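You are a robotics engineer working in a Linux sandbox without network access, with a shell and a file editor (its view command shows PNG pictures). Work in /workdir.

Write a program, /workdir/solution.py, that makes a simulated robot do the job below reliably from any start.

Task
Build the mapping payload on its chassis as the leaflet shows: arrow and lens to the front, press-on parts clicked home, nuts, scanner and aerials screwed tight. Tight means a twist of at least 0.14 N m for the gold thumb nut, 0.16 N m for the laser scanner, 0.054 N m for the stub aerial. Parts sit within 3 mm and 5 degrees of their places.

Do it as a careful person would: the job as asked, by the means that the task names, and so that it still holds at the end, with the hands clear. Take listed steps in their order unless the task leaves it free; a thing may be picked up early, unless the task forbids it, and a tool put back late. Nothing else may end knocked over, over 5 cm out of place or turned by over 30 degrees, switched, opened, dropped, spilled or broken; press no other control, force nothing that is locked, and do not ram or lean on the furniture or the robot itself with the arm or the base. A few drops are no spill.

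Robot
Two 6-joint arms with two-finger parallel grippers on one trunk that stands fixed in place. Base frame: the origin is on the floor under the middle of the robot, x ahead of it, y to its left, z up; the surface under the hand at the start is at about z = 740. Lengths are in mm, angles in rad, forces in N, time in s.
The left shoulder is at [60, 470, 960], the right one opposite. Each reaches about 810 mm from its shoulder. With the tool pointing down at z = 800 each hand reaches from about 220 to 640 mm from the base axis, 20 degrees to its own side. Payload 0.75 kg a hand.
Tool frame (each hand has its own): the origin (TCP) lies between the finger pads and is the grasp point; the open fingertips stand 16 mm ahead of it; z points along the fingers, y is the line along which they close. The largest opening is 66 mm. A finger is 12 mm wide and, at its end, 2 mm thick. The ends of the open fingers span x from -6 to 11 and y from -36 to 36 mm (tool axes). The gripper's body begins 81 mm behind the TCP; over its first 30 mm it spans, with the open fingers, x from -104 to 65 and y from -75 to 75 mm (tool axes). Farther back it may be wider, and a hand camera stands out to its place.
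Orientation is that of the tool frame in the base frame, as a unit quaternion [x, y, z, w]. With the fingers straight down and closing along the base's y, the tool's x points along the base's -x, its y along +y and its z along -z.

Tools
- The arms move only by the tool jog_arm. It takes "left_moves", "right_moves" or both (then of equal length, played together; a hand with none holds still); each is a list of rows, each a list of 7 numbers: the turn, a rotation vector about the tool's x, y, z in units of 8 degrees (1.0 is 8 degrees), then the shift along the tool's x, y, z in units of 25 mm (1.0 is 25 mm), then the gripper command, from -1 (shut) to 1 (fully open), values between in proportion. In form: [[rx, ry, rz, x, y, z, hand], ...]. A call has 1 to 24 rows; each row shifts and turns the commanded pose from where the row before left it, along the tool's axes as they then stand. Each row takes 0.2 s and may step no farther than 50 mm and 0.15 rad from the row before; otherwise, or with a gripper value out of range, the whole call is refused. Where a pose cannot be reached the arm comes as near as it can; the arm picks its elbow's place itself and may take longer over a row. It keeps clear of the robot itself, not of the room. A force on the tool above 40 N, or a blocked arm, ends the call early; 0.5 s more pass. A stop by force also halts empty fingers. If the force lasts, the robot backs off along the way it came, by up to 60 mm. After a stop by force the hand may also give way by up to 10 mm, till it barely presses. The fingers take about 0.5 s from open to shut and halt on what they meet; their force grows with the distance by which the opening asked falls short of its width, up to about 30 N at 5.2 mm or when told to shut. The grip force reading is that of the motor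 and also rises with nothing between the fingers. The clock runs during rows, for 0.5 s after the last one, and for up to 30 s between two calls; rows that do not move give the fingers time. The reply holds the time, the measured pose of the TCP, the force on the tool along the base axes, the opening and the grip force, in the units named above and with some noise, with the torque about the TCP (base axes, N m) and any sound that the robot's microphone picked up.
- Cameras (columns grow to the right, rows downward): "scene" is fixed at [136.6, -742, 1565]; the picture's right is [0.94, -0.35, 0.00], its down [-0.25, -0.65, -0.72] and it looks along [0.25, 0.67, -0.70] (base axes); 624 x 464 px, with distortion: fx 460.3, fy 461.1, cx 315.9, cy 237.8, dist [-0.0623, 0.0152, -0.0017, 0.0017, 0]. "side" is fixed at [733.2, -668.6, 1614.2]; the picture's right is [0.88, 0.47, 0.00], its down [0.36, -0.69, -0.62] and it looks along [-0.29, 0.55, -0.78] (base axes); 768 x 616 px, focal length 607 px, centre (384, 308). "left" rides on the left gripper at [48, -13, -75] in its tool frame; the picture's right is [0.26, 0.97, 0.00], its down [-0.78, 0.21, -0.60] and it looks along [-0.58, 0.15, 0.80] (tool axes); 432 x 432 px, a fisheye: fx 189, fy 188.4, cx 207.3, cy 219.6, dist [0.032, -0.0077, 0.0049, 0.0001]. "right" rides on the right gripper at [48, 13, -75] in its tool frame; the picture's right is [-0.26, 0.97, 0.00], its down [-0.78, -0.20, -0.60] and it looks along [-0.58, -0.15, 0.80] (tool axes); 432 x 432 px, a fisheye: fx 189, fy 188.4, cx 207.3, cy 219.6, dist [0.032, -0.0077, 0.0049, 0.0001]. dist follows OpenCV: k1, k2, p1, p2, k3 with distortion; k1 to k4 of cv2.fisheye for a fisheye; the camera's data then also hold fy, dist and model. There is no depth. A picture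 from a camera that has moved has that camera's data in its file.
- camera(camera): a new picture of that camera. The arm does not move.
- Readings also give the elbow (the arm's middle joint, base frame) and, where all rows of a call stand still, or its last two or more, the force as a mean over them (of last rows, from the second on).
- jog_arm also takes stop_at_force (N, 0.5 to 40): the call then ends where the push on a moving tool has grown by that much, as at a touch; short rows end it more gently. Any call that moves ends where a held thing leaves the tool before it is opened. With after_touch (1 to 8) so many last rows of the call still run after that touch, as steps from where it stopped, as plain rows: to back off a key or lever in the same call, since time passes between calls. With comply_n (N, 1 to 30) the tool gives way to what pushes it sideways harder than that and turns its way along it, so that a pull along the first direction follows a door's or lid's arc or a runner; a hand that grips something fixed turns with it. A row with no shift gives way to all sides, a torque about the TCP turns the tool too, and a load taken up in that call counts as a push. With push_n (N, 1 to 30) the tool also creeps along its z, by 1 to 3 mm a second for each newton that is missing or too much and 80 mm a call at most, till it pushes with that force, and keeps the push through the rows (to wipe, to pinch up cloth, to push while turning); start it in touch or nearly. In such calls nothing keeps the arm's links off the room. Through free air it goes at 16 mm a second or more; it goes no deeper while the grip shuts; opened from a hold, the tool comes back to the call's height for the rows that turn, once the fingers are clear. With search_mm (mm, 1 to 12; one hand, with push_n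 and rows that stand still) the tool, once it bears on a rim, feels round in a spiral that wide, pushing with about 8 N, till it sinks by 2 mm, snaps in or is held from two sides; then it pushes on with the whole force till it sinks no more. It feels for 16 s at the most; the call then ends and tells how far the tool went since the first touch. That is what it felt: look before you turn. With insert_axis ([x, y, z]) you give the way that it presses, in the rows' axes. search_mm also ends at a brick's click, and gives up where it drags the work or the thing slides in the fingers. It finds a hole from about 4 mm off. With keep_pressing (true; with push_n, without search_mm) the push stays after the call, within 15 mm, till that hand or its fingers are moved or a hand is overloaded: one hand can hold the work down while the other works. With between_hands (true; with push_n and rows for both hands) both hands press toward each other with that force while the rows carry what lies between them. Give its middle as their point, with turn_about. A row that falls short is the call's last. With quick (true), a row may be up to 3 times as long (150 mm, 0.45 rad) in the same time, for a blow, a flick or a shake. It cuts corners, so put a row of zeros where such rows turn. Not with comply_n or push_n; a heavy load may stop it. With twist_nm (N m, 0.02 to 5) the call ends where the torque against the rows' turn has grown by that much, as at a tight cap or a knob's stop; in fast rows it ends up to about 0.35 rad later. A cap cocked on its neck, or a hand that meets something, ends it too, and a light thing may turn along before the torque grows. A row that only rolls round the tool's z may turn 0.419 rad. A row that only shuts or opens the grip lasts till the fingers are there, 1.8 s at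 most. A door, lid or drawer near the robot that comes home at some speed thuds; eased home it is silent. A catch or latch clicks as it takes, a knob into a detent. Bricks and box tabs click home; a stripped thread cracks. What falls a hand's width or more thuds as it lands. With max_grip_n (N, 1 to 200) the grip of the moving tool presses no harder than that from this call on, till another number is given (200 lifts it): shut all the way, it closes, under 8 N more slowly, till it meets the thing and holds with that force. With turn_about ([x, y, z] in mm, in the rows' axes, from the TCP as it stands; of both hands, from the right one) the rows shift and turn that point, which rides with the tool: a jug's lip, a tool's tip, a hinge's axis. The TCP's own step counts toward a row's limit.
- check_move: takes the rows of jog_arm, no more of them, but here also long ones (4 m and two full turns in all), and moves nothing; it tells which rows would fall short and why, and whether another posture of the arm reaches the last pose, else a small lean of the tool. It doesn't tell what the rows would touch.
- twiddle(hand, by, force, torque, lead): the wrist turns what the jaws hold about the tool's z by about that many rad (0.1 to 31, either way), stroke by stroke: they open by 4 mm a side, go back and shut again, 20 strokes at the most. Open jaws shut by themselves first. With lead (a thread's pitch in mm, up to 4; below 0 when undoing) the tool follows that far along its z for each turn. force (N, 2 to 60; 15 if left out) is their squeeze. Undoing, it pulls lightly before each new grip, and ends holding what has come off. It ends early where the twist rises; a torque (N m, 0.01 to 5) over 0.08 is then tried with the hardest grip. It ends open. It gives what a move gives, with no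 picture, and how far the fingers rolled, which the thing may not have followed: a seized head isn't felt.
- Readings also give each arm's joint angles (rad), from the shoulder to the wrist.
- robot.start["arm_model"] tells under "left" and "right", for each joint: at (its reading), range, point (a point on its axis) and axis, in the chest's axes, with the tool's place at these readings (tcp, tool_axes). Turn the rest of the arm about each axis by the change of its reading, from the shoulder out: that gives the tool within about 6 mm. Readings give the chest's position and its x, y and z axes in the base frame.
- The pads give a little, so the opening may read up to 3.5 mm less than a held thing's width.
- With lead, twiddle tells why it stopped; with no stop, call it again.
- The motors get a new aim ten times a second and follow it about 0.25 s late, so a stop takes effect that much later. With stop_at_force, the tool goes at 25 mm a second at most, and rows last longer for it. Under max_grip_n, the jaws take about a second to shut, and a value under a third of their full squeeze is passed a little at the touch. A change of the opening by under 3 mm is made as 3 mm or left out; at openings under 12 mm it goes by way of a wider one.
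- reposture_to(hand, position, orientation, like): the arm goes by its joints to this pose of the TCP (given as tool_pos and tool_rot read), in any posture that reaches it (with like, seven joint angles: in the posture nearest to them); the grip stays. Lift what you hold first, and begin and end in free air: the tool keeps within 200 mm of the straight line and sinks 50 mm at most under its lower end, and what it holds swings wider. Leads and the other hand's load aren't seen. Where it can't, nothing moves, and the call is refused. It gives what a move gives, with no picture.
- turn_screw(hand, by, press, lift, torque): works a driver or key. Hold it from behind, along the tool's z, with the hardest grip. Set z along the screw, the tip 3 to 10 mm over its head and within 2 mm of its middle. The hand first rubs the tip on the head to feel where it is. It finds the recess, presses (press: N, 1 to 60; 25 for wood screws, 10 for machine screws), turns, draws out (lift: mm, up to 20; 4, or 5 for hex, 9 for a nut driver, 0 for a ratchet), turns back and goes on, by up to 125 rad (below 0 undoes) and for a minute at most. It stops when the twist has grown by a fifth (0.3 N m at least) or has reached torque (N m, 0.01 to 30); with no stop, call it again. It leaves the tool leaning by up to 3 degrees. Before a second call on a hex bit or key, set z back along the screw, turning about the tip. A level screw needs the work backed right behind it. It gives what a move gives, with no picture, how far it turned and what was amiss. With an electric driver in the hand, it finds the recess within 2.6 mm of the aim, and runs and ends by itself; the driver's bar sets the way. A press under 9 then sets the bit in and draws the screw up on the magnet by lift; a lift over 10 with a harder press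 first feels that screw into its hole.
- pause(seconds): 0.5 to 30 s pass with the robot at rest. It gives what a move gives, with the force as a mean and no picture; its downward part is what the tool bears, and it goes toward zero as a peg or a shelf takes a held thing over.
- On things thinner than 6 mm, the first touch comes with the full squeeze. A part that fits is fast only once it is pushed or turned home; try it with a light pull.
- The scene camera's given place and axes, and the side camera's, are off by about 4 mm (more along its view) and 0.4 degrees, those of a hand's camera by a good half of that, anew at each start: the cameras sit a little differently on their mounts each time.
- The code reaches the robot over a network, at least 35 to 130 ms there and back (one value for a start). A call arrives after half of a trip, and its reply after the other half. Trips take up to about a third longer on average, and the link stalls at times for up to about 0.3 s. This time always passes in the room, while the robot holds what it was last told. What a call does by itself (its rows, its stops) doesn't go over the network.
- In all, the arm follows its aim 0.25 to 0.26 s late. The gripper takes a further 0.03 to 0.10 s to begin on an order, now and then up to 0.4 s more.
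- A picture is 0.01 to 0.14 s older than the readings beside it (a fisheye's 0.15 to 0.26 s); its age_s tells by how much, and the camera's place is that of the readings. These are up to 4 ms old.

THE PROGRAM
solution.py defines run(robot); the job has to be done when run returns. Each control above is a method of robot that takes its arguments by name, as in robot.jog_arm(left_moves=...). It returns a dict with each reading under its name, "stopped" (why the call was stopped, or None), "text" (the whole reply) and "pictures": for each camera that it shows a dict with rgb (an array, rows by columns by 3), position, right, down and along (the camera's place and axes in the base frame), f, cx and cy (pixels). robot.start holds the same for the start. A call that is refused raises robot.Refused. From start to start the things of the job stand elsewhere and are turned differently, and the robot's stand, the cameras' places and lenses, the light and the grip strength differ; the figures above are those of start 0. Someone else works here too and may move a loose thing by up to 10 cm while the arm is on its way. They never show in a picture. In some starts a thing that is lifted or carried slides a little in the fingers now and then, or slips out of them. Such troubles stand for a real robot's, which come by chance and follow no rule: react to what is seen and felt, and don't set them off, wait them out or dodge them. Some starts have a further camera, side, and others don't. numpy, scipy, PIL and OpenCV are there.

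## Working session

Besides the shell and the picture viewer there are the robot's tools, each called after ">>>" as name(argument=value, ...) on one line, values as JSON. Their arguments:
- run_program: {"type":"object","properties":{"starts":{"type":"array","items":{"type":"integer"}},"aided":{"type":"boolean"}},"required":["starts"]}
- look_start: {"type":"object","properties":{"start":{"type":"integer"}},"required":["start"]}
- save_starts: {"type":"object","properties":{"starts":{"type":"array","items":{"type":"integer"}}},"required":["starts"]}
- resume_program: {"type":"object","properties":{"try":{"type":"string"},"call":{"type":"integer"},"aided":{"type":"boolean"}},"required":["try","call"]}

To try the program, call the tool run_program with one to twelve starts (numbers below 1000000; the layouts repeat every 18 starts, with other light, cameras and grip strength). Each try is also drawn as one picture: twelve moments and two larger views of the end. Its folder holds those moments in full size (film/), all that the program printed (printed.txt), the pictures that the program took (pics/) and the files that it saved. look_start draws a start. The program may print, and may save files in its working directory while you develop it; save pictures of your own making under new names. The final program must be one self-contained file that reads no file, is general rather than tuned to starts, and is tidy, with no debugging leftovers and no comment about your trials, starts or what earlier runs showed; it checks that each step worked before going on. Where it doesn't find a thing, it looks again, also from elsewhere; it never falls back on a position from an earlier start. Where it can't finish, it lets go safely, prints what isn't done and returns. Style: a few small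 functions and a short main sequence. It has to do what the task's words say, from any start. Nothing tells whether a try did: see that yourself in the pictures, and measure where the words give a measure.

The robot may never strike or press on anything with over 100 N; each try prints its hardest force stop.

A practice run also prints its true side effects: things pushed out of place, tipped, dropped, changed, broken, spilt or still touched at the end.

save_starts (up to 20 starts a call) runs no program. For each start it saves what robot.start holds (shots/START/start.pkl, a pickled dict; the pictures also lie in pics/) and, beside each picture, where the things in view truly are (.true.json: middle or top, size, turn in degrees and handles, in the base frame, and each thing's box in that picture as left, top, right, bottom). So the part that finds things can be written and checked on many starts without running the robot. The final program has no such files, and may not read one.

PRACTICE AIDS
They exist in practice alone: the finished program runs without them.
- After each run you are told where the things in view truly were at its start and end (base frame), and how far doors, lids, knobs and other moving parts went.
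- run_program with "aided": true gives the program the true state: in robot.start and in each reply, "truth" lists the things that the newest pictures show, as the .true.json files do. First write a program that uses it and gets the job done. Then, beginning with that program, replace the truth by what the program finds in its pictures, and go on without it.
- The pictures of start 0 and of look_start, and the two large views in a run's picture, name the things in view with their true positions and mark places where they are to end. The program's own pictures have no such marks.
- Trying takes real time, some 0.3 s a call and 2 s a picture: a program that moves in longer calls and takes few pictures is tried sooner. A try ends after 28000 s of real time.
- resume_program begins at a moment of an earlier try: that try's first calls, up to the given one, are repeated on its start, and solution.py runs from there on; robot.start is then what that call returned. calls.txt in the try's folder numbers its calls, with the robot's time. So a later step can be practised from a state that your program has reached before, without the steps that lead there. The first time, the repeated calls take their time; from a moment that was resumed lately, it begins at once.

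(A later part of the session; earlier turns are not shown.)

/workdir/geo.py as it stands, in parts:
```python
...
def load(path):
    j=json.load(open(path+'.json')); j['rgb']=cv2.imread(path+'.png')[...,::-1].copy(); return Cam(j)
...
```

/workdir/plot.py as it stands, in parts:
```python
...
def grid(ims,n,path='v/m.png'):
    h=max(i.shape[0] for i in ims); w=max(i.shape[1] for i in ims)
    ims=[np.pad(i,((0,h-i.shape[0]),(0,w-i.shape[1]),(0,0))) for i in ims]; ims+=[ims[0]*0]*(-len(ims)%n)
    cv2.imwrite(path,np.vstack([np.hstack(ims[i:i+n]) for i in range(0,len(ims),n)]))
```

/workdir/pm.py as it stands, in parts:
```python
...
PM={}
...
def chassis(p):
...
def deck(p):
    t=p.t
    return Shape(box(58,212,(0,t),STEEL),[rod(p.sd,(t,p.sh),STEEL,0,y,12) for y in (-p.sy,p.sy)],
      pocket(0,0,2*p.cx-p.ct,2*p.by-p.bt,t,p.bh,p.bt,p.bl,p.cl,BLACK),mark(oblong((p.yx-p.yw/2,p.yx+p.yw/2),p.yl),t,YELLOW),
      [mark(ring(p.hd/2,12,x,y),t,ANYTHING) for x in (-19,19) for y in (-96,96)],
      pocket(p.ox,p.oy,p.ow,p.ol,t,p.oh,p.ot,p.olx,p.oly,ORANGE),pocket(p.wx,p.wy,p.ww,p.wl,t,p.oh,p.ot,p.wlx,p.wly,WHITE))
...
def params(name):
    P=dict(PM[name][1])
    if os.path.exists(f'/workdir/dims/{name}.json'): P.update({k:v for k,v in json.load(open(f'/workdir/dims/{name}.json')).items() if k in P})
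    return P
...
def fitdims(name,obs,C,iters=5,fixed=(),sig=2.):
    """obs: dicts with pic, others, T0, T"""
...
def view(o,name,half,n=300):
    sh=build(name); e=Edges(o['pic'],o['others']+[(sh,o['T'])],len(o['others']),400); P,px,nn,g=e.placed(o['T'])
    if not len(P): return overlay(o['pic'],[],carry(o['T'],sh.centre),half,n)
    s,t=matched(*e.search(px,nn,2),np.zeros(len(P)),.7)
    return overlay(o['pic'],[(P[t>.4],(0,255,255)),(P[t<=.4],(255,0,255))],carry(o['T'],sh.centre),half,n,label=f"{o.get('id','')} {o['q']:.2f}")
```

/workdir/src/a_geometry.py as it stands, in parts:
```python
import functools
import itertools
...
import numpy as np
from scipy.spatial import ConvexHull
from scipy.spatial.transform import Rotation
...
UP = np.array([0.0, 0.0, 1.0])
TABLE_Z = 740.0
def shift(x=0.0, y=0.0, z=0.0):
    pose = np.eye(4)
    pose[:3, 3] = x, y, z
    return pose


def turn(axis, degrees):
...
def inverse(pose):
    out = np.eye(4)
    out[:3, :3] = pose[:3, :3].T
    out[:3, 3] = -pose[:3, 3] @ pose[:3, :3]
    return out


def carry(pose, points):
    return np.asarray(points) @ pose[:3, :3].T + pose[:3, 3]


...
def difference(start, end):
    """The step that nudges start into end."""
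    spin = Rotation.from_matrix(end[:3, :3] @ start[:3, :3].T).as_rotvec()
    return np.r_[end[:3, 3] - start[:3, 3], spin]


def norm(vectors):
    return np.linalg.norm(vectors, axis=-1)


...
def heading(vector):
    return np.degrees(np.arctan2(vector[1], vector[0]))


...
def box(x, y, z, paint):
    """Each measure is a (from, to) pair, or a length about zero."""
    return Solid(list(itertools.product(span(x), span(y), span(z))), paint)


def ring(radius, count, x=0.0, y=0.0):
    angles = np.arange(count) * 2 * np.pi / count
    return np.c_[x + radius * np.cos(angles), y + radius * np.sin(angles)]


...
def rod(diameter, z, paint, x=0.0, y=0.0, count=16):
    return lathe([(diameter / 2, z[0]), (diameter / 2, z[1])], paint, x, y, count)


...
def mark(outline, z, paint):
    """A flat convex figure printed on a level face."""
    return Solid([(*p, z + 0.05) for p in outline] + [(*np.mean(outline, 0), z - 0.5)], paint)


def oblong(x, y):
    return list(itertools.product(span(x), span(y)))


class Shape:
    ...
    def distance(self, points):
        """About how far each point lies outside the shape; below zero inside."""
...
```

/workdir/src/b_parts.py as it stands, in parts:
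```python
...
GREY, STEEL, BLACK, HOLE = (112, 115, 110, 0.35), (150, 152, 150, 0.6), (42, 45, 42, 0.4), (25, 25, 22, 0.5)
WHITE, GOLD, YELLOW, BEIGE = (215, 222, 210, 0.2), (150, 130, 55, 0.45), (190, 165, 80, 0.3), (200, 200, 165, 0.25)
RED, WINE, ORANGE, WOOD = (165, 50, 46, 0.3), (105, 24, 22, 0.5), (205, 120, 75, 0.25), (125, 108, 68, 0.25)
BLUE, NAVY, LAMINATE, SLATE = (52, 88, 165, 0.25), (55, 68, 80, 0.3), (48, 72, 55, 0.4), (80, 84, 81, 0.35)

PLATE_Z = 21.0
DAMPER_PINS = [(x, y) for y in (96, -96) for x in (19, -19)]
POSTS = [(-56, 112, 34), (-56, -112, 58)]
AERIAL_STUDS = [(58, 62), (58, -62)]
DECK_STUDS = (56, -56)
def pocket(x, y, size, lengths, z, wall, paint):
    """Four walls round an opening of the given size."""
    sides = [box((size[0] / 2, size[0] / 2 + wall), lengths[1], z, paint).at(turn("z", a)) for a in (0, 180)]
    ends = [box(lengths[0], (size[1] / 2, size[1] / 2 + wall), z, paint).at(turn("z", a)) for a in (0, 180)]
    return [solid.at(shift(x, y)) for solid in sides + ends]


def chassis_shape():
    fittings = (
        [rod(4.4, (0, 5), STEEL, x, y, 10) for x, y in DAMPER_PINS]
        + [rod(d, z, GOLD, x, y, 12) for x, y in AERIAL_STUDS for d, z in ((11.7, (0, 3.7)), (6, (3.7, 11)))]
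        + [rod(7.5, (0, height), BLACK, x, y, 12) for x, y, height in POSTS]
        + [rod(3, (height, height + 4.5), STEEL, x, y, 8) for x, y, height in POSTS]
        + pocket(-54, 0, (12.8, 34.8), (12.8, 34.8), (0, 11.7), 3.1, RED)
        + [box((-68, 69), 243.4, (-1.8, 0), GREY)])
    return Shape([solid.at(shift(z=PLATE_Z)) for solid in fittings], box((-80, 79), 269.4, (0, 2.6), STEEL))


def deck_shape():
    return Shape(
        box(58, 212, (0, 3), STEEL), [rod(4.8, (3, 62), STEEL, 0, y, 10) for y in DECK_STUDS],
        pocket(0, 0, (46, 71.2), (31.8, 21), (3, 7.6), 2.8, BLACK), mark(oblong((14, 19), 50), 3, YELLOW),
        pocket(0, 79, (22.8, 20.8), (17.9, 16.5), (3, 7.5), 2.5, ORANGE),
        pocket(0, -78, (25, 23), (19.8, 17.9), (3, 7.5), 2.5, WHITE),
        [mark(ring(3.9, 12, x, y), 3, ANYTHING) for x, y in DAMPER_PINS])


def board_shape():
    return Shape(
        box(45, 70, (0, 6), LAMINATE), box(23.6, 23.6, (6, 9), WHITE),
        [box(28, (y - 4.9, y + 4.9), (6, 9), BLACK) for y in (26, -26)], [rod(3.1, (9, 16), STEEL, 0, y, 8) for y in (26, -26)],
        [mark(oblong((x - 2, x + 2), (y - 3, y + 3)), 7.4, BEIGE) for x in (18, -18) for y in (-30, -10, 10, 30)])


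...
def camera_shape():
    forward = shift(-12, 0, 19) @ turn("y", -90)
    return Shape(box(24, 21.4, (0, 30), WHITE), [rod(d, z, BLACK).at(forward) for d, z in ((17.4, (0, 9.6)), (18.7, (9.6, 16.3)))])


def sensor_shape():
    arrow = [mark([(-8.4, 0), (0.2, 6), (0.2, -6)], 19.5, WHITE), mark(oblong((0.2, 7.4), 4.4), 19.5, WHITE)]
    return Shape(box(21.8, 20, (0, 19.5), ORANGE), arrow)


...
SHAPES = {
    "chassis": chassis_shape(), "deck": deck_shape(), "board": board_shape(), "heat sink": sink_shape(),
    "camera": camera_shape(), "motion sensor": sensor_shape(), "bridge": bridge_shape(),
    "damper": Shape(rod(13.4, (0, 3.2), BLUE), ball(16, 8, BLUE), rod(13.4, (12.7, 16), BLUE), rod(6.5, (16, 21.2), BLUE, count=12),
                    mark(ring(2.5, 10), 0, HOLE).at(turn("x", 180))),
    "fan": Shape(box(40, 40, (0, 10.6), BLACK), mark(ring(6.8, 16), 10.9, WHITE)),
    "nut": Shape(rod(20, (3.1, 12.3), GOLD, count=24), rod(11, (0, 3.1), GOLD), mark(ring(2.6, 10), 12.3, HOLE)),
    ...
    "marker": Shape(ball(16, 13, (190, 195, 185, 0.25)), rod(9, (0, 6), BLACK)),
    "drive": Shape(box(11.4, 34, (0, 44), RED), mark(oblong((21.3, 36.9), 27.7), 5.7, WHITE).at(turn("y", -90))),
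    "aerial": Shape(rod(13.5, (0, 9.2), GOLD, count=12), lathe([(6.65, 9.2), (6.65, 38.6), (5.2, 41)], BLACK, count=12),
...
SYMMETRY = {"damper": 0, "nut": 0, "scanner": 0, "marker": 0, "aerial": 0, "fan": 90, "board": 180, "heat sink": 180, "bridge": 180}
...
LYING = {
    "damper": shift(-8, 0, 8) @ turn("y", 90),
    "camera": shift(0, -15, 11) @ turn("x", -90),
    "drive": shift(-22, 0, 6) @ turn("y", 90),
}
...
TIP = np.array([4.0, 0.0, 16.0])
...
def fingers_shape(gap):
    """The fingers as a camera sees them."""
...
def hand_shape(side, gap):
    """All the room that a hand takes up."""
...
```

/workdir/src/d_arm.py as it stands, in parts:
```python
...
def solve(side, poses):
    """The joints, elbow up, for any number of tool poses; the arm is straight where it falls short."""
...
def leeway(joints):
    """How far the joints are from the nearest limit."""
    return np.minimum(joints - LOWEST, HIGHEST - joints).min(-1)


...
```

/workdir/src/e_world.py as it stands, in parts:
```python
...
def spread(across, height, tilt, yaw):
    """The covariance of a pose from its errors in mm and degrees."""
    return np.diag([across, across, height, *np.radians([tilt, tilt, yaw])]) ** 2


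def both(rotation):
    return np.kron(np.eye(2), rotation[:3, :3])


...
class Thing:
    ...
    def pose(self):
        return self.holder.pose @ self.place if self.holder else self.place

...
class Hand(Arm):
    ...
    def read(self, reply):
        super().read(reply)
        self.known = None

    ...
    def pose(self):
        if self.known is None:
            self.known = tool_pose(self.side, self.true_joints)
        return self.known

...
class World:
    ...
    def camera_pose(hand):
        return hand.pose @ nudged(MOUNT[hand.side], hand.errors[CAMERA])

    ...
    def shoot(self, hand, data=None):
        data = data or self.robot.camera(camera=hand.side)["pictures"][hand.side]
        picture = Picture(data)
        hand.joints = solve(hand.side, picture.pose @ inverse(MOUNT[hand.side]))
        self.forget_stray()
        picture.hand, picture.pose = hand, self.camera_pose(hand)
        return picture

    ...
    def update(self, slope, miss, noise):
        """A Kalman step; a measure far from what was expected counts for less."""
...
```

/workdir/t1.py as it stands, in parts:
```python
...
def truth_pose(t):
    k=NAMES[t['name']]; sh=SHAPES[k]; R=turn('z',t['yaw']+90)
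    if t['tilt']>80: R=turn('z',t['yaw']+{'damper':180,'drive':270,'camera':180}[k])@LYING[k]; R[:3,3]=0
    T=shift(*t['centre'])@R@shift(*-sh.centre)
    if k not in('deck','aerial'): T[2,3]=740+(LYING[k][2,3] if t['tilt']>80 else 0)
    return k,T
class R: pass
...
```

```bash
cd /workdir; cat > t2.py <<'EOF'
from t1 import *
import pm
obs={}
for s in (17,10):
    log,th=pickle.load(open(f'runs/007_start{s}/log.pkl','rb')); rb=R(); rb.start=pickle.load(open(f'shots/{s}/start.pkl','rb'))
    w=World(rb); ch=w.add('chassis',shift(560,-50 if s==17 else 0,742),spread(3,3,.1,.3)); T0={}
    for t in th:
        k,T=truth_pose(t); x=w.add(k,T,spread(.35,.1,.2,.4) if k not in('deck','aerial') else spread(.35,3,.2,.4)); T0[x]=T
        if k in('deck','aerial'): print(t)
    log=sorted(log,key=lambda l:not l['name'].startswith('chassis'))
    for rep in range(2):
      for i,l in enumerate(log):
        h=w.hands[l['side']=='right']; h.gap=66; pic=w.shoot(h,l['pic'])
        if not hasattr(h,'f'): h.f=w.fit(pic,None)
        near=sorted(w.things,key=lambda t:norm(t.centre-l['c']) if t is not ch or not l['name'].startswith('chassis') else 0)
        got=[(x,w.fit(pic,x)) for x in near[:1]+[x for x in near[1:] if norm(x.centre-pic.pose[:3,3])<220 and rep]]
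        pic.pose=w.camera_pose(h)
        if rep:
            x=near[0]; T=x.pose.copy(); obs.setdefault(x.kind,[]).append(dict(pic=pic,others=[(fingers_shape(66),h.pose)],T0=T,T=T.copy(),q=got[0][1]))
            if x.kind=='chassis': obs[x.kind][-1]['T0'][2,3]=obs[x.kind][-1]['T'][2,3]=740
    for h in w.hands: print(h.errors[:12]*1e3,h.errors[18:]*[1,1,1,1e3,1e3,1e3])
    print(ch.pose[:3,3],heading(ch.pose[:3,0]))
    print(np.array([difference(T0[x],x.pose)[[0,1,2,5]]*[1,1,1,57] for x in T0]).T)
    dz=ch.pose[2,3]-740
P=pm.params('chassis'); P['zt']=21+dz; P['bz']=2.6+dz; P['h2']=60; json.dump(P,open('dims/chassis.json','w')); pm.PM['chassis'][1].update(P)
C=np.diag([.3,.3,.2,.001,.001,.001])**2
pm.fitdims('chassis',obs['chassis'],C,iters=6)
for k,n in (('deck','deck'),('board','board'),('heat sink','sink'),('fan','fan'),('motion sensor','sensor'),('camera','camera'),('bridge','bridge'),('nut','nut'),('scanner','scanner'),('drive','drive'),('damper','damper'),('aerial','aerial')):
    if k=='deck':
        P=pm.params('deck'); P['t']=3; P['sh']=62; json.dump(P,open('dims/deck.json','w'))
    pm.fitdims(n,obs[k],C,iters=5)
grid([pm.view(obs['chassis'][j],'chassis',110,600) for j in (3,4,28)]+[pm.view(obs['deck'][j],'deck',70,600) for j in (3,4,9)],3)
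EOF
time python3 t2.py
```

```text
{'name': 'sensor deck', 'centre': [659.0, 197.0, 783.0], 'size': [212.0, 58.0, 63.0], 'yaw': 93.0, 'tilt': 0, 'foot_top_z': [752.0, 815.0]}
{'name': 'stub aerial', 'centre': [572.0, -351.0, 787.0], 'size': [14.0, 14.0, 78.0], 'yaw': -90.0, 'tilt': 0, 'foot_top_z': [748.0, 826.0]}
[  4.27  -5.57   2.3  -15.92  -9.9   13.28   0.    -0.03   1.33   0.27  -1.17  -0.  ] [ 3.49 -1.33 -2.94  0.16  0.72 -1.5 ]
[ 10.97   3.28  -4.73 -21.57  -7.68 -38.64   0.    -0.7    2.02   5.59   1.82  -0.  ] [ 0.69  0.31 -1.05 -2.3  -8.36  0.12]
[555.25 -50.34 744.9 ] -0.014841811987609303
[[ 0.13 -0.02 -0.11  0.03  0.04  0.49 -0.06  0.54  0.11  0.29  0.61  0.64  0.59  0.28  0.73  0.21]
 [-0.29 -0.35 -0.11 -0.2  -0.6  -0.53  0.3  -0.   -0.24  0.12  0.72 -0.89  0.05 -0.24  0.88  0.11]
 [ 0.48  0.    0.02 -0.03 -0.14 -0.06 -0.09 -0.01  0.25  0.03 -0.06  0.   -0.02  0.21 -0.13 -0.16]
 [ 0.12  0.19 -0.04  0.33  0.01 -0.21  0.02 -0.05  0.22  0.34  2.4   0.   -0.02  0.08 -0.28  0.05]]
{'name': 'sensor deck', 'centre': [645.0, 381.0, 782.0], 'size': [212.0, 58.0, 63.0], 'yaw': 93.0, 'tilt': 6, 'foot_top_z': [740.0, 823.0]}
{'name': 'stub aerial', 'centre': [572.0, -301.0, 787.0], 'size': [14.0, 14.0, 78.0], 'yaw': -90.0, 'tilt': 0, 'foot_top_z': [748.0, 826.0]}
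[-24.2   -2.94   0.94  68.57  -8.28 -34.47   0.     0.31  -0.16   0.69   0.13  -0.  ] [-4.33 -2.4   1.27 -2.14 -0.63 -1.81]
[ -4.24  -5.99   7.16  34.01 -45.59 -11.06   0.    -1.31   5.08  12.79   4.7   -0.  ] [ 3.99  2.14 -4.   -0.64 -9.19  1.76]
[556.68   1.55 744.9 ] 0.08924873620200835
[[ 1.4   0.56  0.92  1.26  0.39  0.46  0.51  0.89  1.33  0.74 -0.1   0.74  1.02  0.26  0.66  0.46]
 [-1.69  0.81  0.65  1.76  0.63  0.62  0.8   0.83  0.53  1.31  0.29  1.06  0.27  1.63  0.87  0.85]
 [-1.99 -0.01  0.03 -0.02  0.01 -0.15  0.01 -0.03  0.19 -0.03 -0.14  0.06  0.09  0.19 -0.09 -0.66]
 [ 0.82  0.2   0.4  -0.25  0.23 -0.03 -0.13  0.24 -0.27 -0.13  4.61  0.01 -0.    0.04  0.03  0.01]]
chassis n 103 q 0.60 zt=26.1 th=1.7 x0=-68.1 x1=69.3 y1=121.6 bx0=-80.0 bx1=78.9 by=134.7 bz=8.0 pz=4.9 pd=4.5 gx=58.1 gy=62.1 gh=3.8 gd=11.6 gs=6.1 gz=11.1 sx=-53.9 sw=12.8 sl=34.8 st=3.1 sh=11.7 slx=12.8 sly=34.8 px=-56.0 py=112.0 pdia=7.5 h1=34.2 h2=61.9 tz=4.2 td=3.2 s0=44.2 s1=-52.6 sy=79.9 sd=2.5
deck n 12 q 0.52 t=2.6 sy=56.1 sd=4.6 sh=61.1 by=37.0 bt=2.8 bl=31.6? bh=4.9 cx=24.1? ct=2.0? cl=20.7? ch=5.0? yx=16.4 yw=5.0 yl=49.9? hd=7.4 oy=79.4 ox=-0.0 ow=23.2 ol=20.8 ot=2.4 oh=4.8 olx=18.0? oly=16.0? wy=-77.7 wx=0.0 ww=24.9 wl=22.9 wlx=19.3? wly=17.6?
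board n 10 q 0.65 t=6.4 cw=23.8 ch=2.9 ky=26.0 kx=28.0 kw=9.9 kh=3.0 pd=3.1 pz=15.9 ex=18.0 ey=30.0 ew=4.1 el=6.1 eh=1.3
sink n 10 q 0.49 t=2.2 fx=39.4 fy=39.4 fh=13.2 hy=25.9 hd=4.4 tw=40.8 tt=2.4 tl=5.8 to=15.0 th=17.2 X=45.5
fan n 8 q 0.64 h=9.4 hd=13.5 hz=10.2 c=1.6
sensor n 11 q 0.65 a0=-8.4 a1=0.2 a2=7.3 aw=6.0 sw=2.1 X=21.5 Z=19.2
camera n 10 q 0.55 X=24.0 lz=17.8 ld=16.9 l1=8.8 l2=16.1 fd=18.2 Y=20.0
bridge n 12 q 0.65 z0=42.1 z1=45.3 ly=56.0 ld=14.4 sd=9.5 sz=52.5 hd=5.8 X=47.7
nut n 20 q 0.58 z0=3.2 cd=11.0? hd=5.3 Z=12.3
scanner n 10 q 0.62 z0=18.4 z1=41.6 z2=48.1 md=51.4 td=54.9 cd=49.8 Z=51.0
drive n 11 q 0.65 l0=21.2 l1=36.6 lw=27.4 X=10.5 Z=43.6
damper n 40 q 0.62 fd=13.5 f0=3.2 f1=12.7 f2=15.9 nd=6.6 Z=21.2 bz=7.9 hd=5.2? fe=13.5
aerial n 10 q 0.44 gd=13.6 gz=9.1? d1=13.4 z1=39.0? z2=39.7? d2=10.5? d3=8.6 z3=75.4? d4=5.0? Z=77.3?
real	0m30.001s
user	0m28.467s
sys	0m1.305s
```

View /workdir/v/m.png

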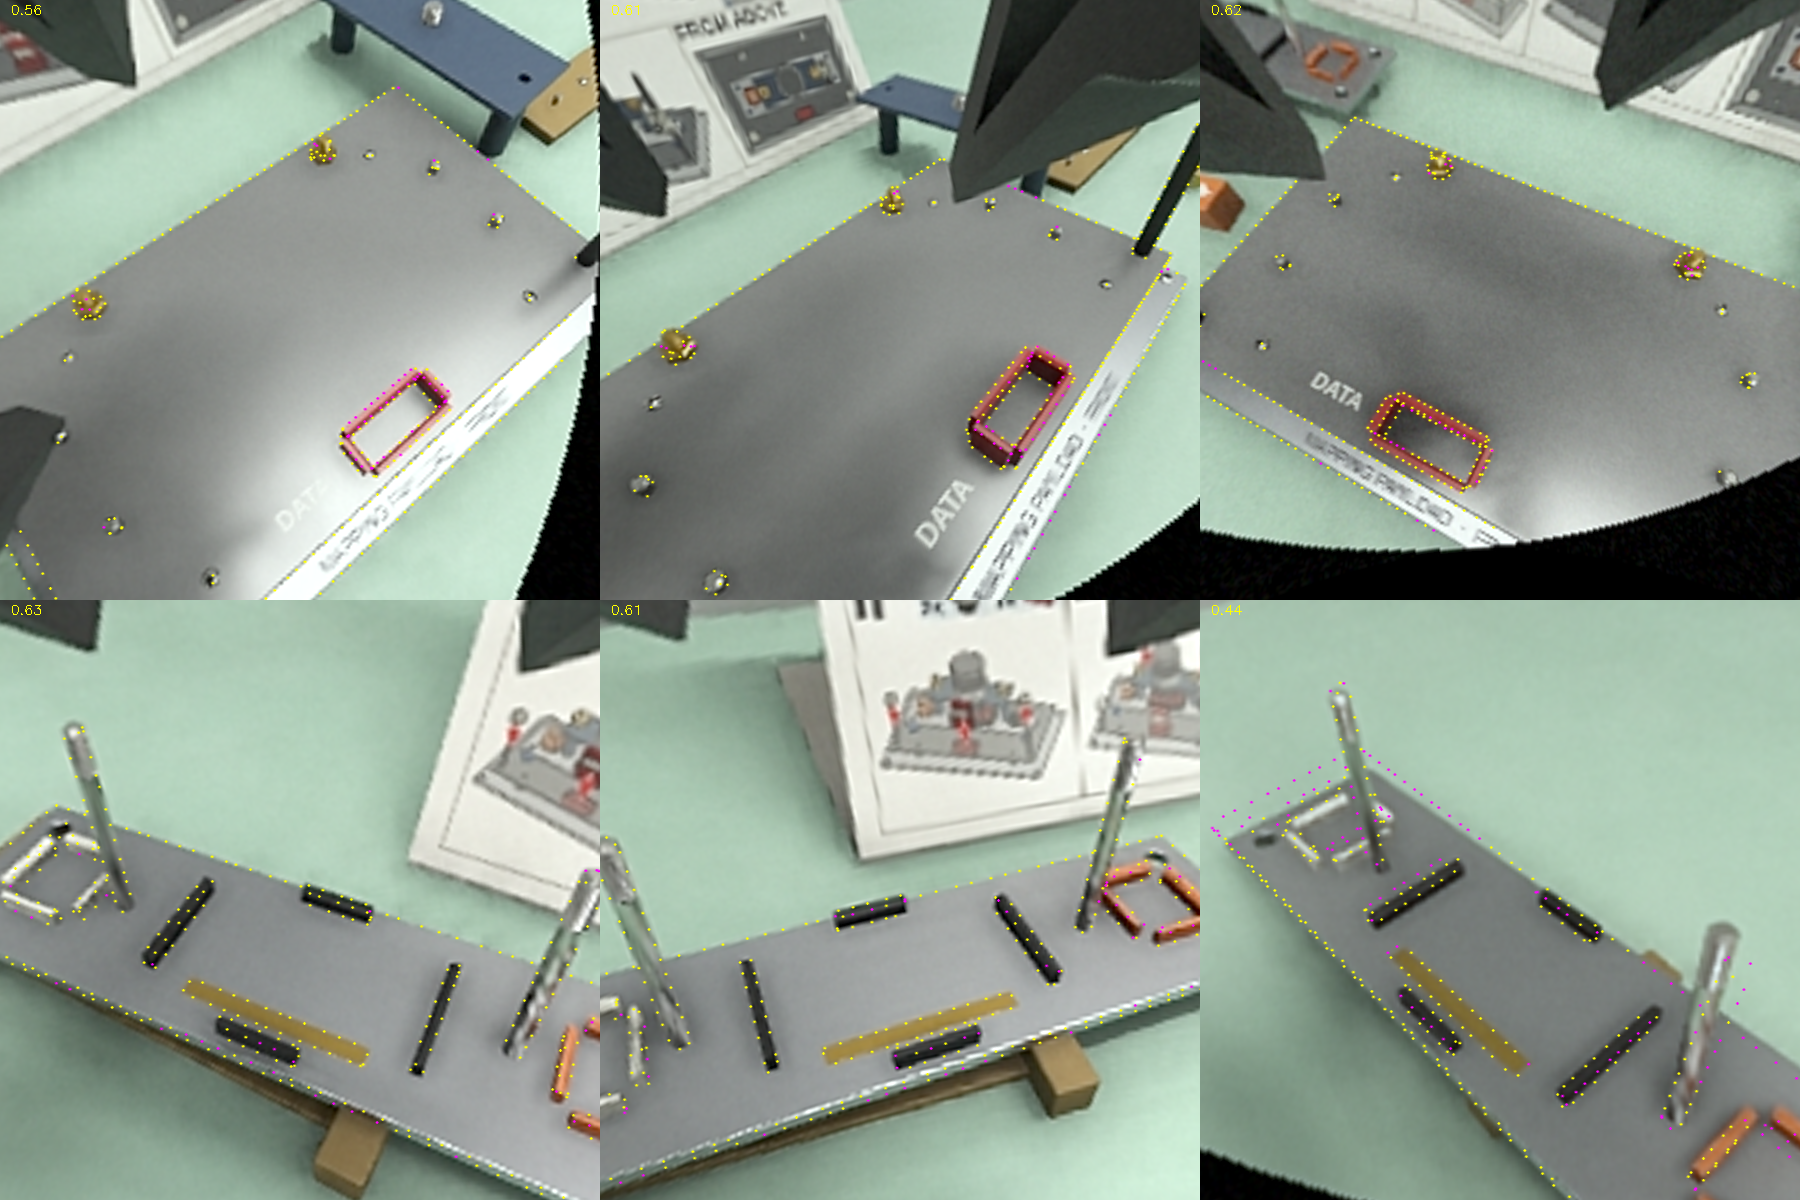

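```bash
cd /workdir; python3 - <<'EOF'
s=open('src/b_parts.py').read()
for a,b in [("PLATE_Z = 21.0","PLATE_Z = 26.0"),("(-56, -112, 58)","(-56, -112, 62)"),("(0, 2.6), STEEL","(0, 8), STEEL"),("(3, 62), STEEL","(3, 61.6), STEEL"),("rod(4.8,","rod(4.6,"),
 ("box(45, 70, (0, 6), LAMINATE), box(23.6, 23.6, (6, 9), WHITE)","box(45, 70, (0, 6.4), LAMINATE), box(23.8, 23.8, (6.4, 9.3), WHITE)"),("(y - 4.9, y + 4.9), (6, 9)","(y - 5, y + 5), (6.4, 9.3)"),("(9, 16), STEEL","(9.3, 16), STEEL"),("7.4, BEIGE","7.7, BEIGE"),
 ("shift(-12, 0, 19)","shift(-12, 0, 18)"),("box(24, 21.4, (0, 30), WHITE)","box(23.6, 21, (0, 29.6), WHITE)"),("((17.4, (0, 9.6)), (18.7, (9.6, 16.3)))","((17, (0, 9)), (18.3, (9, 16.1)))"),
 ("box(40, 40, (0, 10.6), BLACK), mark(ring(6.8, 16), 10.9, WHITE)","box(39.6, 39.6, (0, 9.8), BLACK), mark(ring(6.8, 16), 10.3, WHITE)"),
 ("box(21.8, 20, (0, 19.5), ORANGE)","box(21.5, 19.6, (0, 19.5), ORANGE)"),("box(11.4, 34, (0, 44), RED), mark(oblong((21.3, 36.9), 27.7), 5.7, WHITE)","box(11, 33.6, (0, 43.7), RED), mark(oblong((21.3, 36.7), 27.5), 5.5, WHITE)"),
 ("pocket(0, 79, (22.8, 20.8)","pocket(0, 79, (23, 20.8)")]:
    assert a in s,a; s=s.replace(a,b)
open('src/b_parts.py','w').write(s)
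EOF
cat > src/g_plan.py <<'EOF'
# ----------------------------------------------------------------------------
# Planning: which arm takes a part, by which grip, and by way of which spots
# ----------------------------------------------------------------------------

Grip = collections.namedtuple("Grip", "pose width cost")
Hold = collections.namedtuple("Hold", "hand grip part")
DOWN = turn("y", 180)


def grips(spot, width, azimuths, floor=None, inset=4.5, most=55, cost=0.0):
    """Grips on a spot of a part, closing along y turned by each azimuth, leaning by up to most degrees.

    The fingertips go inset beyond the spot or, given a floor, down to that height on the part."""
    out = []
    for azimuth, lean in itertools.product(azimuths, range(-most, most + 1, 5)):
        sine, cosine = abs(np.sin(np.radians(lean))), np.cos(np.radians(lean))
        depth = inset if floor is None else (spot[2] - floor - 5 * sine) / cosine
        out.append(Grip(shift(*spot) @ turn("z", azimuth) @ turn("y", lean) @ DOWN @ shift(*(depth * UP - TIP)), width, cost))
    return out


ALONG_X, ALONG_Y = (90, 270), (0, 180)
GRIPS = {
    "damper": grips((0, 0, 8), 16, [0], inset=4.5, most=135),
    "deck": [g for y in (0, 15, -15, 30, -30) for g in grips((0, y, 2.5), 58, ALONG_X, floor=0.5, cost=abs(y) / 30)],
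    "board": [g for y in (0, 18, -18, 25, -25) for g in grips((0, y, 4), 45, ALONG_X, floor=1.0, cost=abs(y) / 30)],
    "heat sink": grips((0, 0, 10), 40, ALONG_X, floor=4) + grips((0, 0, 10), 40, ALONG_Y, floor=4),
    "fan": grips((0, 0, 6), 40, [0], floor=1.5),
    "motion sensor": grips((0, 0, 13), 22, ALONG_X, floor=7) + grips((0, 0, 13), 20, ALONG_Y, floor=7),
    "camera": grips((0, 0, 20), 22, ALONG_Y, floor=13) + grips((-8.2, 0, 18), 40.4, ALONG_X, most=135, cost=0.3),
    "bridge": [g for y in (0, 15, -15, 30, -30) for g in grips((0, y, 44), 48, ALONG_X, inset=4, cost=abs(y) / 30)],
    "nut": grips((0, 0, 8), 20, [0], floor=2.5),
    "scanner": grips((0, 0, 45), 56, [0], inset=5),
    "marker": grips((0, 0, 13), 16, [0]),
    "drive": [g for z in (28, 35) for g in grips((-1.5, 0, z), 34, ALONG_Y, inset=4, most=135)] + grips((0, 0, 35), 12, ALONG_X),
    "aerial": grips((0, 0, 32), 13.5, [0]),
}


def variants(kind):
    period = SYMMETRY.get(kind, 360) or 15
    return np.array([turn("z", angle) for angle in range(0, 360, period)])


class Field:
    """A shape's distances on a grid, to look many points up at once."""

    def __init__(self, shape, step):
        self.low, self.step = (shape.low - 12).astype(np.float32), step
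        xs, ys, zs = (np.arange(a, b + 12, step) for a, b in zip(self.low, shape.high))
        plane = np.stack(np.meshgrid(0, ys, zs, indexing="ij"), -1).reshape(-1, 3)
        self.values = np.array([shape.distance(plane + [x, 0, 0]).reshape(len(ys), -1) for x in xs], np.float32)

    def __call__(self, points):
        cells = ((points - self.low) / self.step + 0.5).astype(np.int16).clip(0, np.array(self.values.shape, np.int16) - 1)
        return self.values[cells[..., 0], cells[..., 1], cells[..., 2]]


@functools.lru_cache(None)
def hand_fields():
    solids = hand_shape("right", 0).solids
    return Field(Shape(solids[0:4:2]), 1.0), Field(Shape(solids[4:]), 3.0)


def room(side, tools, gaps, points):
    """How near the hand comes to any of the points, for each tool pose and opening."""
    finger, body = hand_fields()
    found = np.full(len(tools), 12.0)
    for first in range(0, len(tools) * (len(points) > 0), 64):
        some = slice(first, first + 64)
        local = (points - tools[some, None, :3, 3]).astype(np.float32) @ tools[some, :3, :3].astype(np.float32)
        local[..., 1] *= 1 if side == "right" else -1
        found[some] = body(local).min(1) - 3
        local[..., 1] = np.abs(local[..., 1]) - gaps[some, None] / 2
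        found[some] = np.minimum(found[some], finger(local).min(1))
    return found


def above_table(side, tools, gaps):
    """How far the fingertips, and the rest of the hand, stay above the table."""
    heights = tools[:, 2, :3] @ hand_shape(side, 0).points.T + tools[:, 2, 3:]
    fingers = hand_shape(side, 0).points[:, 2] > -60
    return (heights[:, fingers].min(1) - np.abs(tools[:, 2, 1]) * gaps / 2 - TABLE_Z), heights[:, ~fingers].min(1) - TABLE_Z


def obstacles(world, near, but=(), reach=230):
    """Points on all that stands about a spot, the nearest closest together."""
    points = np.vstack([carry(t.pose, t.shape.skin) for t in world.things if t not in but and not t.lost and not t.holder])
    away = norm((points - near)[:, :2])
    points, away = points[away < reach], away[away < reach]
    cells = np.c_[away < 55, (points / np.where(away < 55, 2.0, 6.0)[:, None]).round()]
    return points[np.unique(cells, axis=0, return_index=True)[1]]


def strain(hand, tools):
    """The cost of tool poses to the arm: infinite out of reach, high when stretched or leaning far."""
    joints = solve(hand.side, tools) - hand.errors[OFFSETS]
    lean = np.arccos(np.clip(-tools[..., 2, 2], -1, 1))
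    return np.where(leeway(joints) > 0, 0.6 * lean ** 2 + 1.2 * np.exp(-leeway(joints) / 0.15), np.inf)


@functools.lru_cache(None)
def grip_table(kind):
    """The grips of a kind that keep clear of the part itself: the list, and its poses, widths and costs."""
    poses, widths, _ = (np.array(column) for column in zip(*GRIPS[kind]))
    clear = np.minimum(*(room(side, poses, widths + 6, SHAPES[kind].skin) for side in SHOULDER)) > 1
    kept = list(itertools.compress(GRIPS[kind], clear))
    return kept, *(np.array(column) for column in zip(*kept))


class Station:
    """A pose of a part, with the cost of holding it there for each arm and grip."""

    def __init__(self, world, thing, pose, slack, checked=True):
        self.world, self.thing, self.pose, self.checked = world, thing, pose, False
        self.grips, poses, widths, _ = grip_table(thing.kind)
        self.parts = pose @ variants(thing.kind)
        self.tools = (self.parts[:, None] @ poses).reshape(-1, 4, 4)
        self.gaps = np.tile(np.minimum(widths + slack, 66), len(self.parts))
        self.each = np.full((2, len(self.tools)), np.inf)
        for costs, hand in zip(self.each, world.hands):
            tips, body = above_table(hand.side, self.tools, self.gaps)
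            free = (tips > 0.2) & (body > 3) & (self.tools[:, 2, 2] < -0.4)
            if free.any():
                costs[free] = strain(hand, self.tools[free]) + np.exp(-(body[free] - 3) / 5)
        if checked:
            self.check()

    @property
    def cost(self):
        return self.each.reshape(2, len(self.parts), -1).min(1)

    def check(self):
        """Adds what it costs to come near other things."""
        points = obstacles(self.world, carry(self.pose, self.thing.shape.centre), [self.thing])
        for costs, hand in zip(self.each, self.world.hands):
            free = np.isfinite(costs)
            left = room(hand.side, self.tools[free], self.gaps[free], points)
            costs[free] += np.where(left > 0.4, 3 * np.exp(-left / 2.5), np.inf)
        self.checked = True

    def hold(self, arm, grip):
        variant = self.each[arm].reshape(len(self.parts), -1)[:, grip].argmin()
        return Hold(self.world.hands[arm], self.grips[grip], self.parts[variant])


def free_spots(world, thing):
    """A few open spots of the table: good for the left arm, for the right one, and for both."""
    spots = np.array(list(itertools.product(range(240, 601, 20), range(-440, 441, 20))), float)
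    points = obstacles(world, np.zeros(3), [thing], np.inf)
    tree = cKDTree(points[:, :2])
    size = np.sort(thing.shape.high - thing.shape.low)[1] / 2
    opening = np.minimum(tree.query(spots)[0] - size, 110)
    misses = [np.abs(norm(spots - shoulder[:2]) - 450) for shoulder in SHOULDER.values()]
    chosen = []
    for miss in (np.maximum(*misses), *misses):
        score = np.where(opening > 18, opening - 0.7 * miss, -np.inf)
        for _ in range(3):
            for spot in chosen:
                score[norm(spots - spot) < 55] = -np.inf
            if np.isfinite(score.max()):
                chosen.append(spots[score.argmax()])
    return chosen, points


def rests(world, thing):
    """Stations on open spots of the table, where the part can be put down and taken anew."""
    spots, points = free_spots(world, thing)
    period = SYMMETRY.get(thing.kind, 360)
    ways = [turn("z", yaw) for yaw in range(0, period or 1, 30)]
    if thing.kind in LYING and thing.pose[2, 2] < 0.7:
        ways += [turn("z", yaw) @ LYING[thing.kind] for yaw in range(0, 360, 30)]
    out = []
    for spot, way in itertools.product(spots, ways):
        pose = shift(*spot, TABLE_Z) @ way
        local = carry(inverse(pose), points)
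        if not ((local > thing.shape.low - 14) & (local < thing.shape.high + 14)).all(1).any():
            out.append(Station(world, thing, pose, 14, checked=False))
    return out


def plan(world, thing, goal, start=None, regrip=3.0):
    """The first leg of the cheapest way to the goal: cost, how to take the part, how to set it down, and whether that is the goal."""
    start = start or Station(world, thing, thing.pose, 14)
    extra = grip_table(thing.kind)[3]
    total = start.cost + extra + goal.cost
    best = np.unravel_index(total.argmin(), total.shape)
    direct = total[best], start.hold(*best), goal.hold(*best), True
    stations = rests(world, thing) if total[best] > regrip + 1 else []
    while stations:
        costs = np.array([station.cost for station in stations])
        layers, onward = [goal.cost], []
        for _ in range(2):
            onward.append((costs + extra + layers[-1]).min((1, 2)) + regrip)
            layers.append((costs + onward[-1][:, None, None]).min(0))
        totals = np.array([start.cost + extra + layer for layer in layers])
        depth, arm, grip = np.unravel_index(totals.argmin(), totals.shape)
        if depth == 0:
            break
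        way, held = [], (arm, grip)
        for k in range(depth - 1, -1, -1):
            way.append((costs[:, held[0], held[1]] + onward[k]).argmin())
            held = np.unravel_index((costs[way[-1]] + extra + layers[k]).argmin(), extra.shape[:0] + costs.shape[1:])
        unchecked = [stations[i] for i in way if not stations[i].checked]
        if not unchecked:
            return totals.min(), start.hold(arm, grip), stations[way[0]].hold(arm, grip), False
        unchecked[0].check()
    return direct


EOF
sed -i 's/^import functools/import collections\nimport functools/; s/from scipy.spatial import ConvexHull/from scipy.spatial import ConvexHull, cKDTree/' src/a_geometry.py
cat > t3.py <<'EOF'
from t1 import *
def truth_of(s):
    th={}
    for f in glob.glob(f'/workdir/shots/{s}/pics/*.true.json'):
        d=json.load(open(f)); d=d['things'] if isinstance(d,dict) else d
        for t in d: th[t['name'],tuple(t['centre'])]=t
    return list(th.values())
ZD=PLATE_Z+16; ZT=ZD+3
SEATS=[('damper',shift(x,y,PLATE_Z)) for x,y in DAMPER_PINS]+[('deck',shift(z=ZD)),('board',shift(z=ZT)),('heat sink',shift(z=ZT+9.3)),('fan',shift(z=ZT+22.7)),('camera',shift(0,-78,ZT)),('motion sensor',shift(0,79,ZT)),
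 ('bridge',shift(z=ZT))]+[('nut',shift(0,y,ZT+46)) for y in DECK_STUDS]+[('scanner',shift(z=ZT+46))]+[('marker',shift(x,y,PLATE_Z+h)) for x,y,h in POSTS]+[('drive',shift(-54,0,PLATE_Z))]+[('aerial',shift(x,y,PLATE_Z+3.7)) for x,y in AERIAL_STUDS]
def world_of(s):
    rb=R(); rb.start=pickle.load(open(f'shots/{s}/start.pkl','rb')); w=World(rb); th=truth_of(s); ae=[t for t in th if 'aerial' in t['name']][0]['centre']
    ch=w.add('chassis',shift(ae[0]-17,ae[1]+301,740),spread(3,.3,.1,.3))
    for t in th:
        k,T=truth_pose(t); w.add(k,T,spread(3,.3,.3,3))
        if k=='aerial': w.add(k,shift(0,-48)@T,spread(3,.3,.3,3))
    for y in (-180,-230): w.add('marker',shift(260,y,740),spread(3,.3,.3,3))
    return w,ch
def lean(T): return np.degrees(np.arccos(-T[2,2]))*np.sign(T[2,0])
if __name__=='__main__':
  for s in map(int,sys.argv[1:]):
    w,ch=world_of(s); t0=time.time(); out=[]
    for k,seat in SEATS:
        c=[t for t in w.things if t.kind==k and not t.built]
        if not c: out.append(k+':missing'); continue
        x=min(c,key=lambda t:norm(t.centre-(ch.pose@seat)[:3,3])); g=Station(w,x,ch.pose@seat,8); txt=k[:6]+':'
        for _ in range(4):
            c,a,b,done=plan(w,x,g)
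            txt+='%s%.0f>%.0f'%(a.hand.side[0],lean(a.part@a.grip.pose),lean(b.part@b.grip.pose))+('(%.1f)'%c if done else ',')
            x.place=b.part
            if done: break
        x.built=True; out.append(txt)
    print(s,ch.pose[:2,3],'%.0fs'%(time.time()-t0),' '.join(out))
EOF
python3 t3.py 0 3 11 17
```

```text
0 [505.   0.] 1s damper:l30>-60(1.3) damper:l35>-55(1.3) damper:r-45>45(1.4) damper:r25>-65(2.2) deck:l-10>-10,l30>30(0.9) board:l30>30(2.6) heat s:l35>35,l30>30(1.2) fan:l25>25(1.5) camera:r25>-65(3.2) motion:l30>30(2.6) bridge:r25>25(1.2) nut:r35>35(1.3) nut:r15>15(0.6) scanne:r25>25(0.5) marker:r-0>-0,l-0>-0(0.2) marker:r10>10(0.3) drive:r35>-55(1.3) aerial:r-5>-5,l30>30(1.1) aerial:r30>30(1.0)
3 [555.   0.] 1s damper:r-0>-0,l-50>40(1.2) damper:l-45>45(1.5) damper:r30>-60(1.9) damper:l-40>50(2.7) deck:l-55>-55(inf) board:l40>40(3.5) heat s:l45>45(2.3) fan:l-40>-40(2.3) camera:r-50>40(3.1) motion:l-50>-50(3.8) bridge:l-55>-55(inf) nut:r40>40(1.9) nut:r30>30(1.1) scanne:r40>40(0.8) marker:l-35>-35(1.2) marker:r-10>-10(0.3) drive:r30>-60(1.7) aerial:r5>5,l45>45(1.8) aerial:r45>45(1.8)
11 [ 455. -150.] 2s damper:l-45>-135(inf) damper:l30>-60(1.6) damper:r-40>50(1.6) damper:l5>5,r-50>40(1.1) deck:l45>45(3.9) board:l5>5,r-20>-20(2.2) heat s:r25>25(1.1) fan:r-30>-30(2.4) camera:r25>-65(3.5) motion:r-0>-0(1.8) bridge:r5>5(0.4) nut:r15>15(0.5) nut:r10>10(0.4) scanne:r5>5(0.1) marker:r10>10(0.3) marker:r5>5(0.2) drive:r-35>55(1.1) aerial:r5>5(0.5) aerial:r-0>-0(0.1)
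17 [555. -50.] 1s damper:l-45>45(1.5) damper:l35>-55(2.3) damper:l40>-50,r-20>-20(0.5) damper:l-10>-10,r35>-55(1.4) deck:l-55>-55(inf) board:l15>15,r30>30(2.8) heat s:l-10>-10,r35>35(1.2) fan:l-5>-5,r30>30(1.4) camera:r-45>45(3.2) motion:l-35>-35(5.3) bridge:r30>30(1.3) nut:r35>35(1.3) nut:r20>20(0.7) scanne:r25>25(0.5) marker:r35>35(1.1) marker:r10>10(0.2) drive:l-45>-135(inf) aerial:r-5>-5,l-55>-55(4.1) aerial:r35>35(1.3)
```

```bash
cd /workdir; ls; wc -l src/*
```

```text
a1.py
a2.py
a3.py
an0.py
base0.py
dev.py
dims
dims_mount_left.npy
dims_mount_right.npy
fitall.py
g1.py
g2.py
g3.py
g4.py
g5.py
g6.py
g7.py
geo.py
handm.py
k1.pkl
k1.py
k2.py
leaf.py
leaf2.py
pics
plot.py
pm.py
runs
shots
show1.py
solution.py
src
start0
t1.py
t2.py
t3.py
v
  202 src/a_geometry.py
  137 src/b_parts.py
  177 src/c_camera.py
  134 src/d_arm.py
  216 src/e_world.py
  210 src/g_plan.py
 1076 total
```

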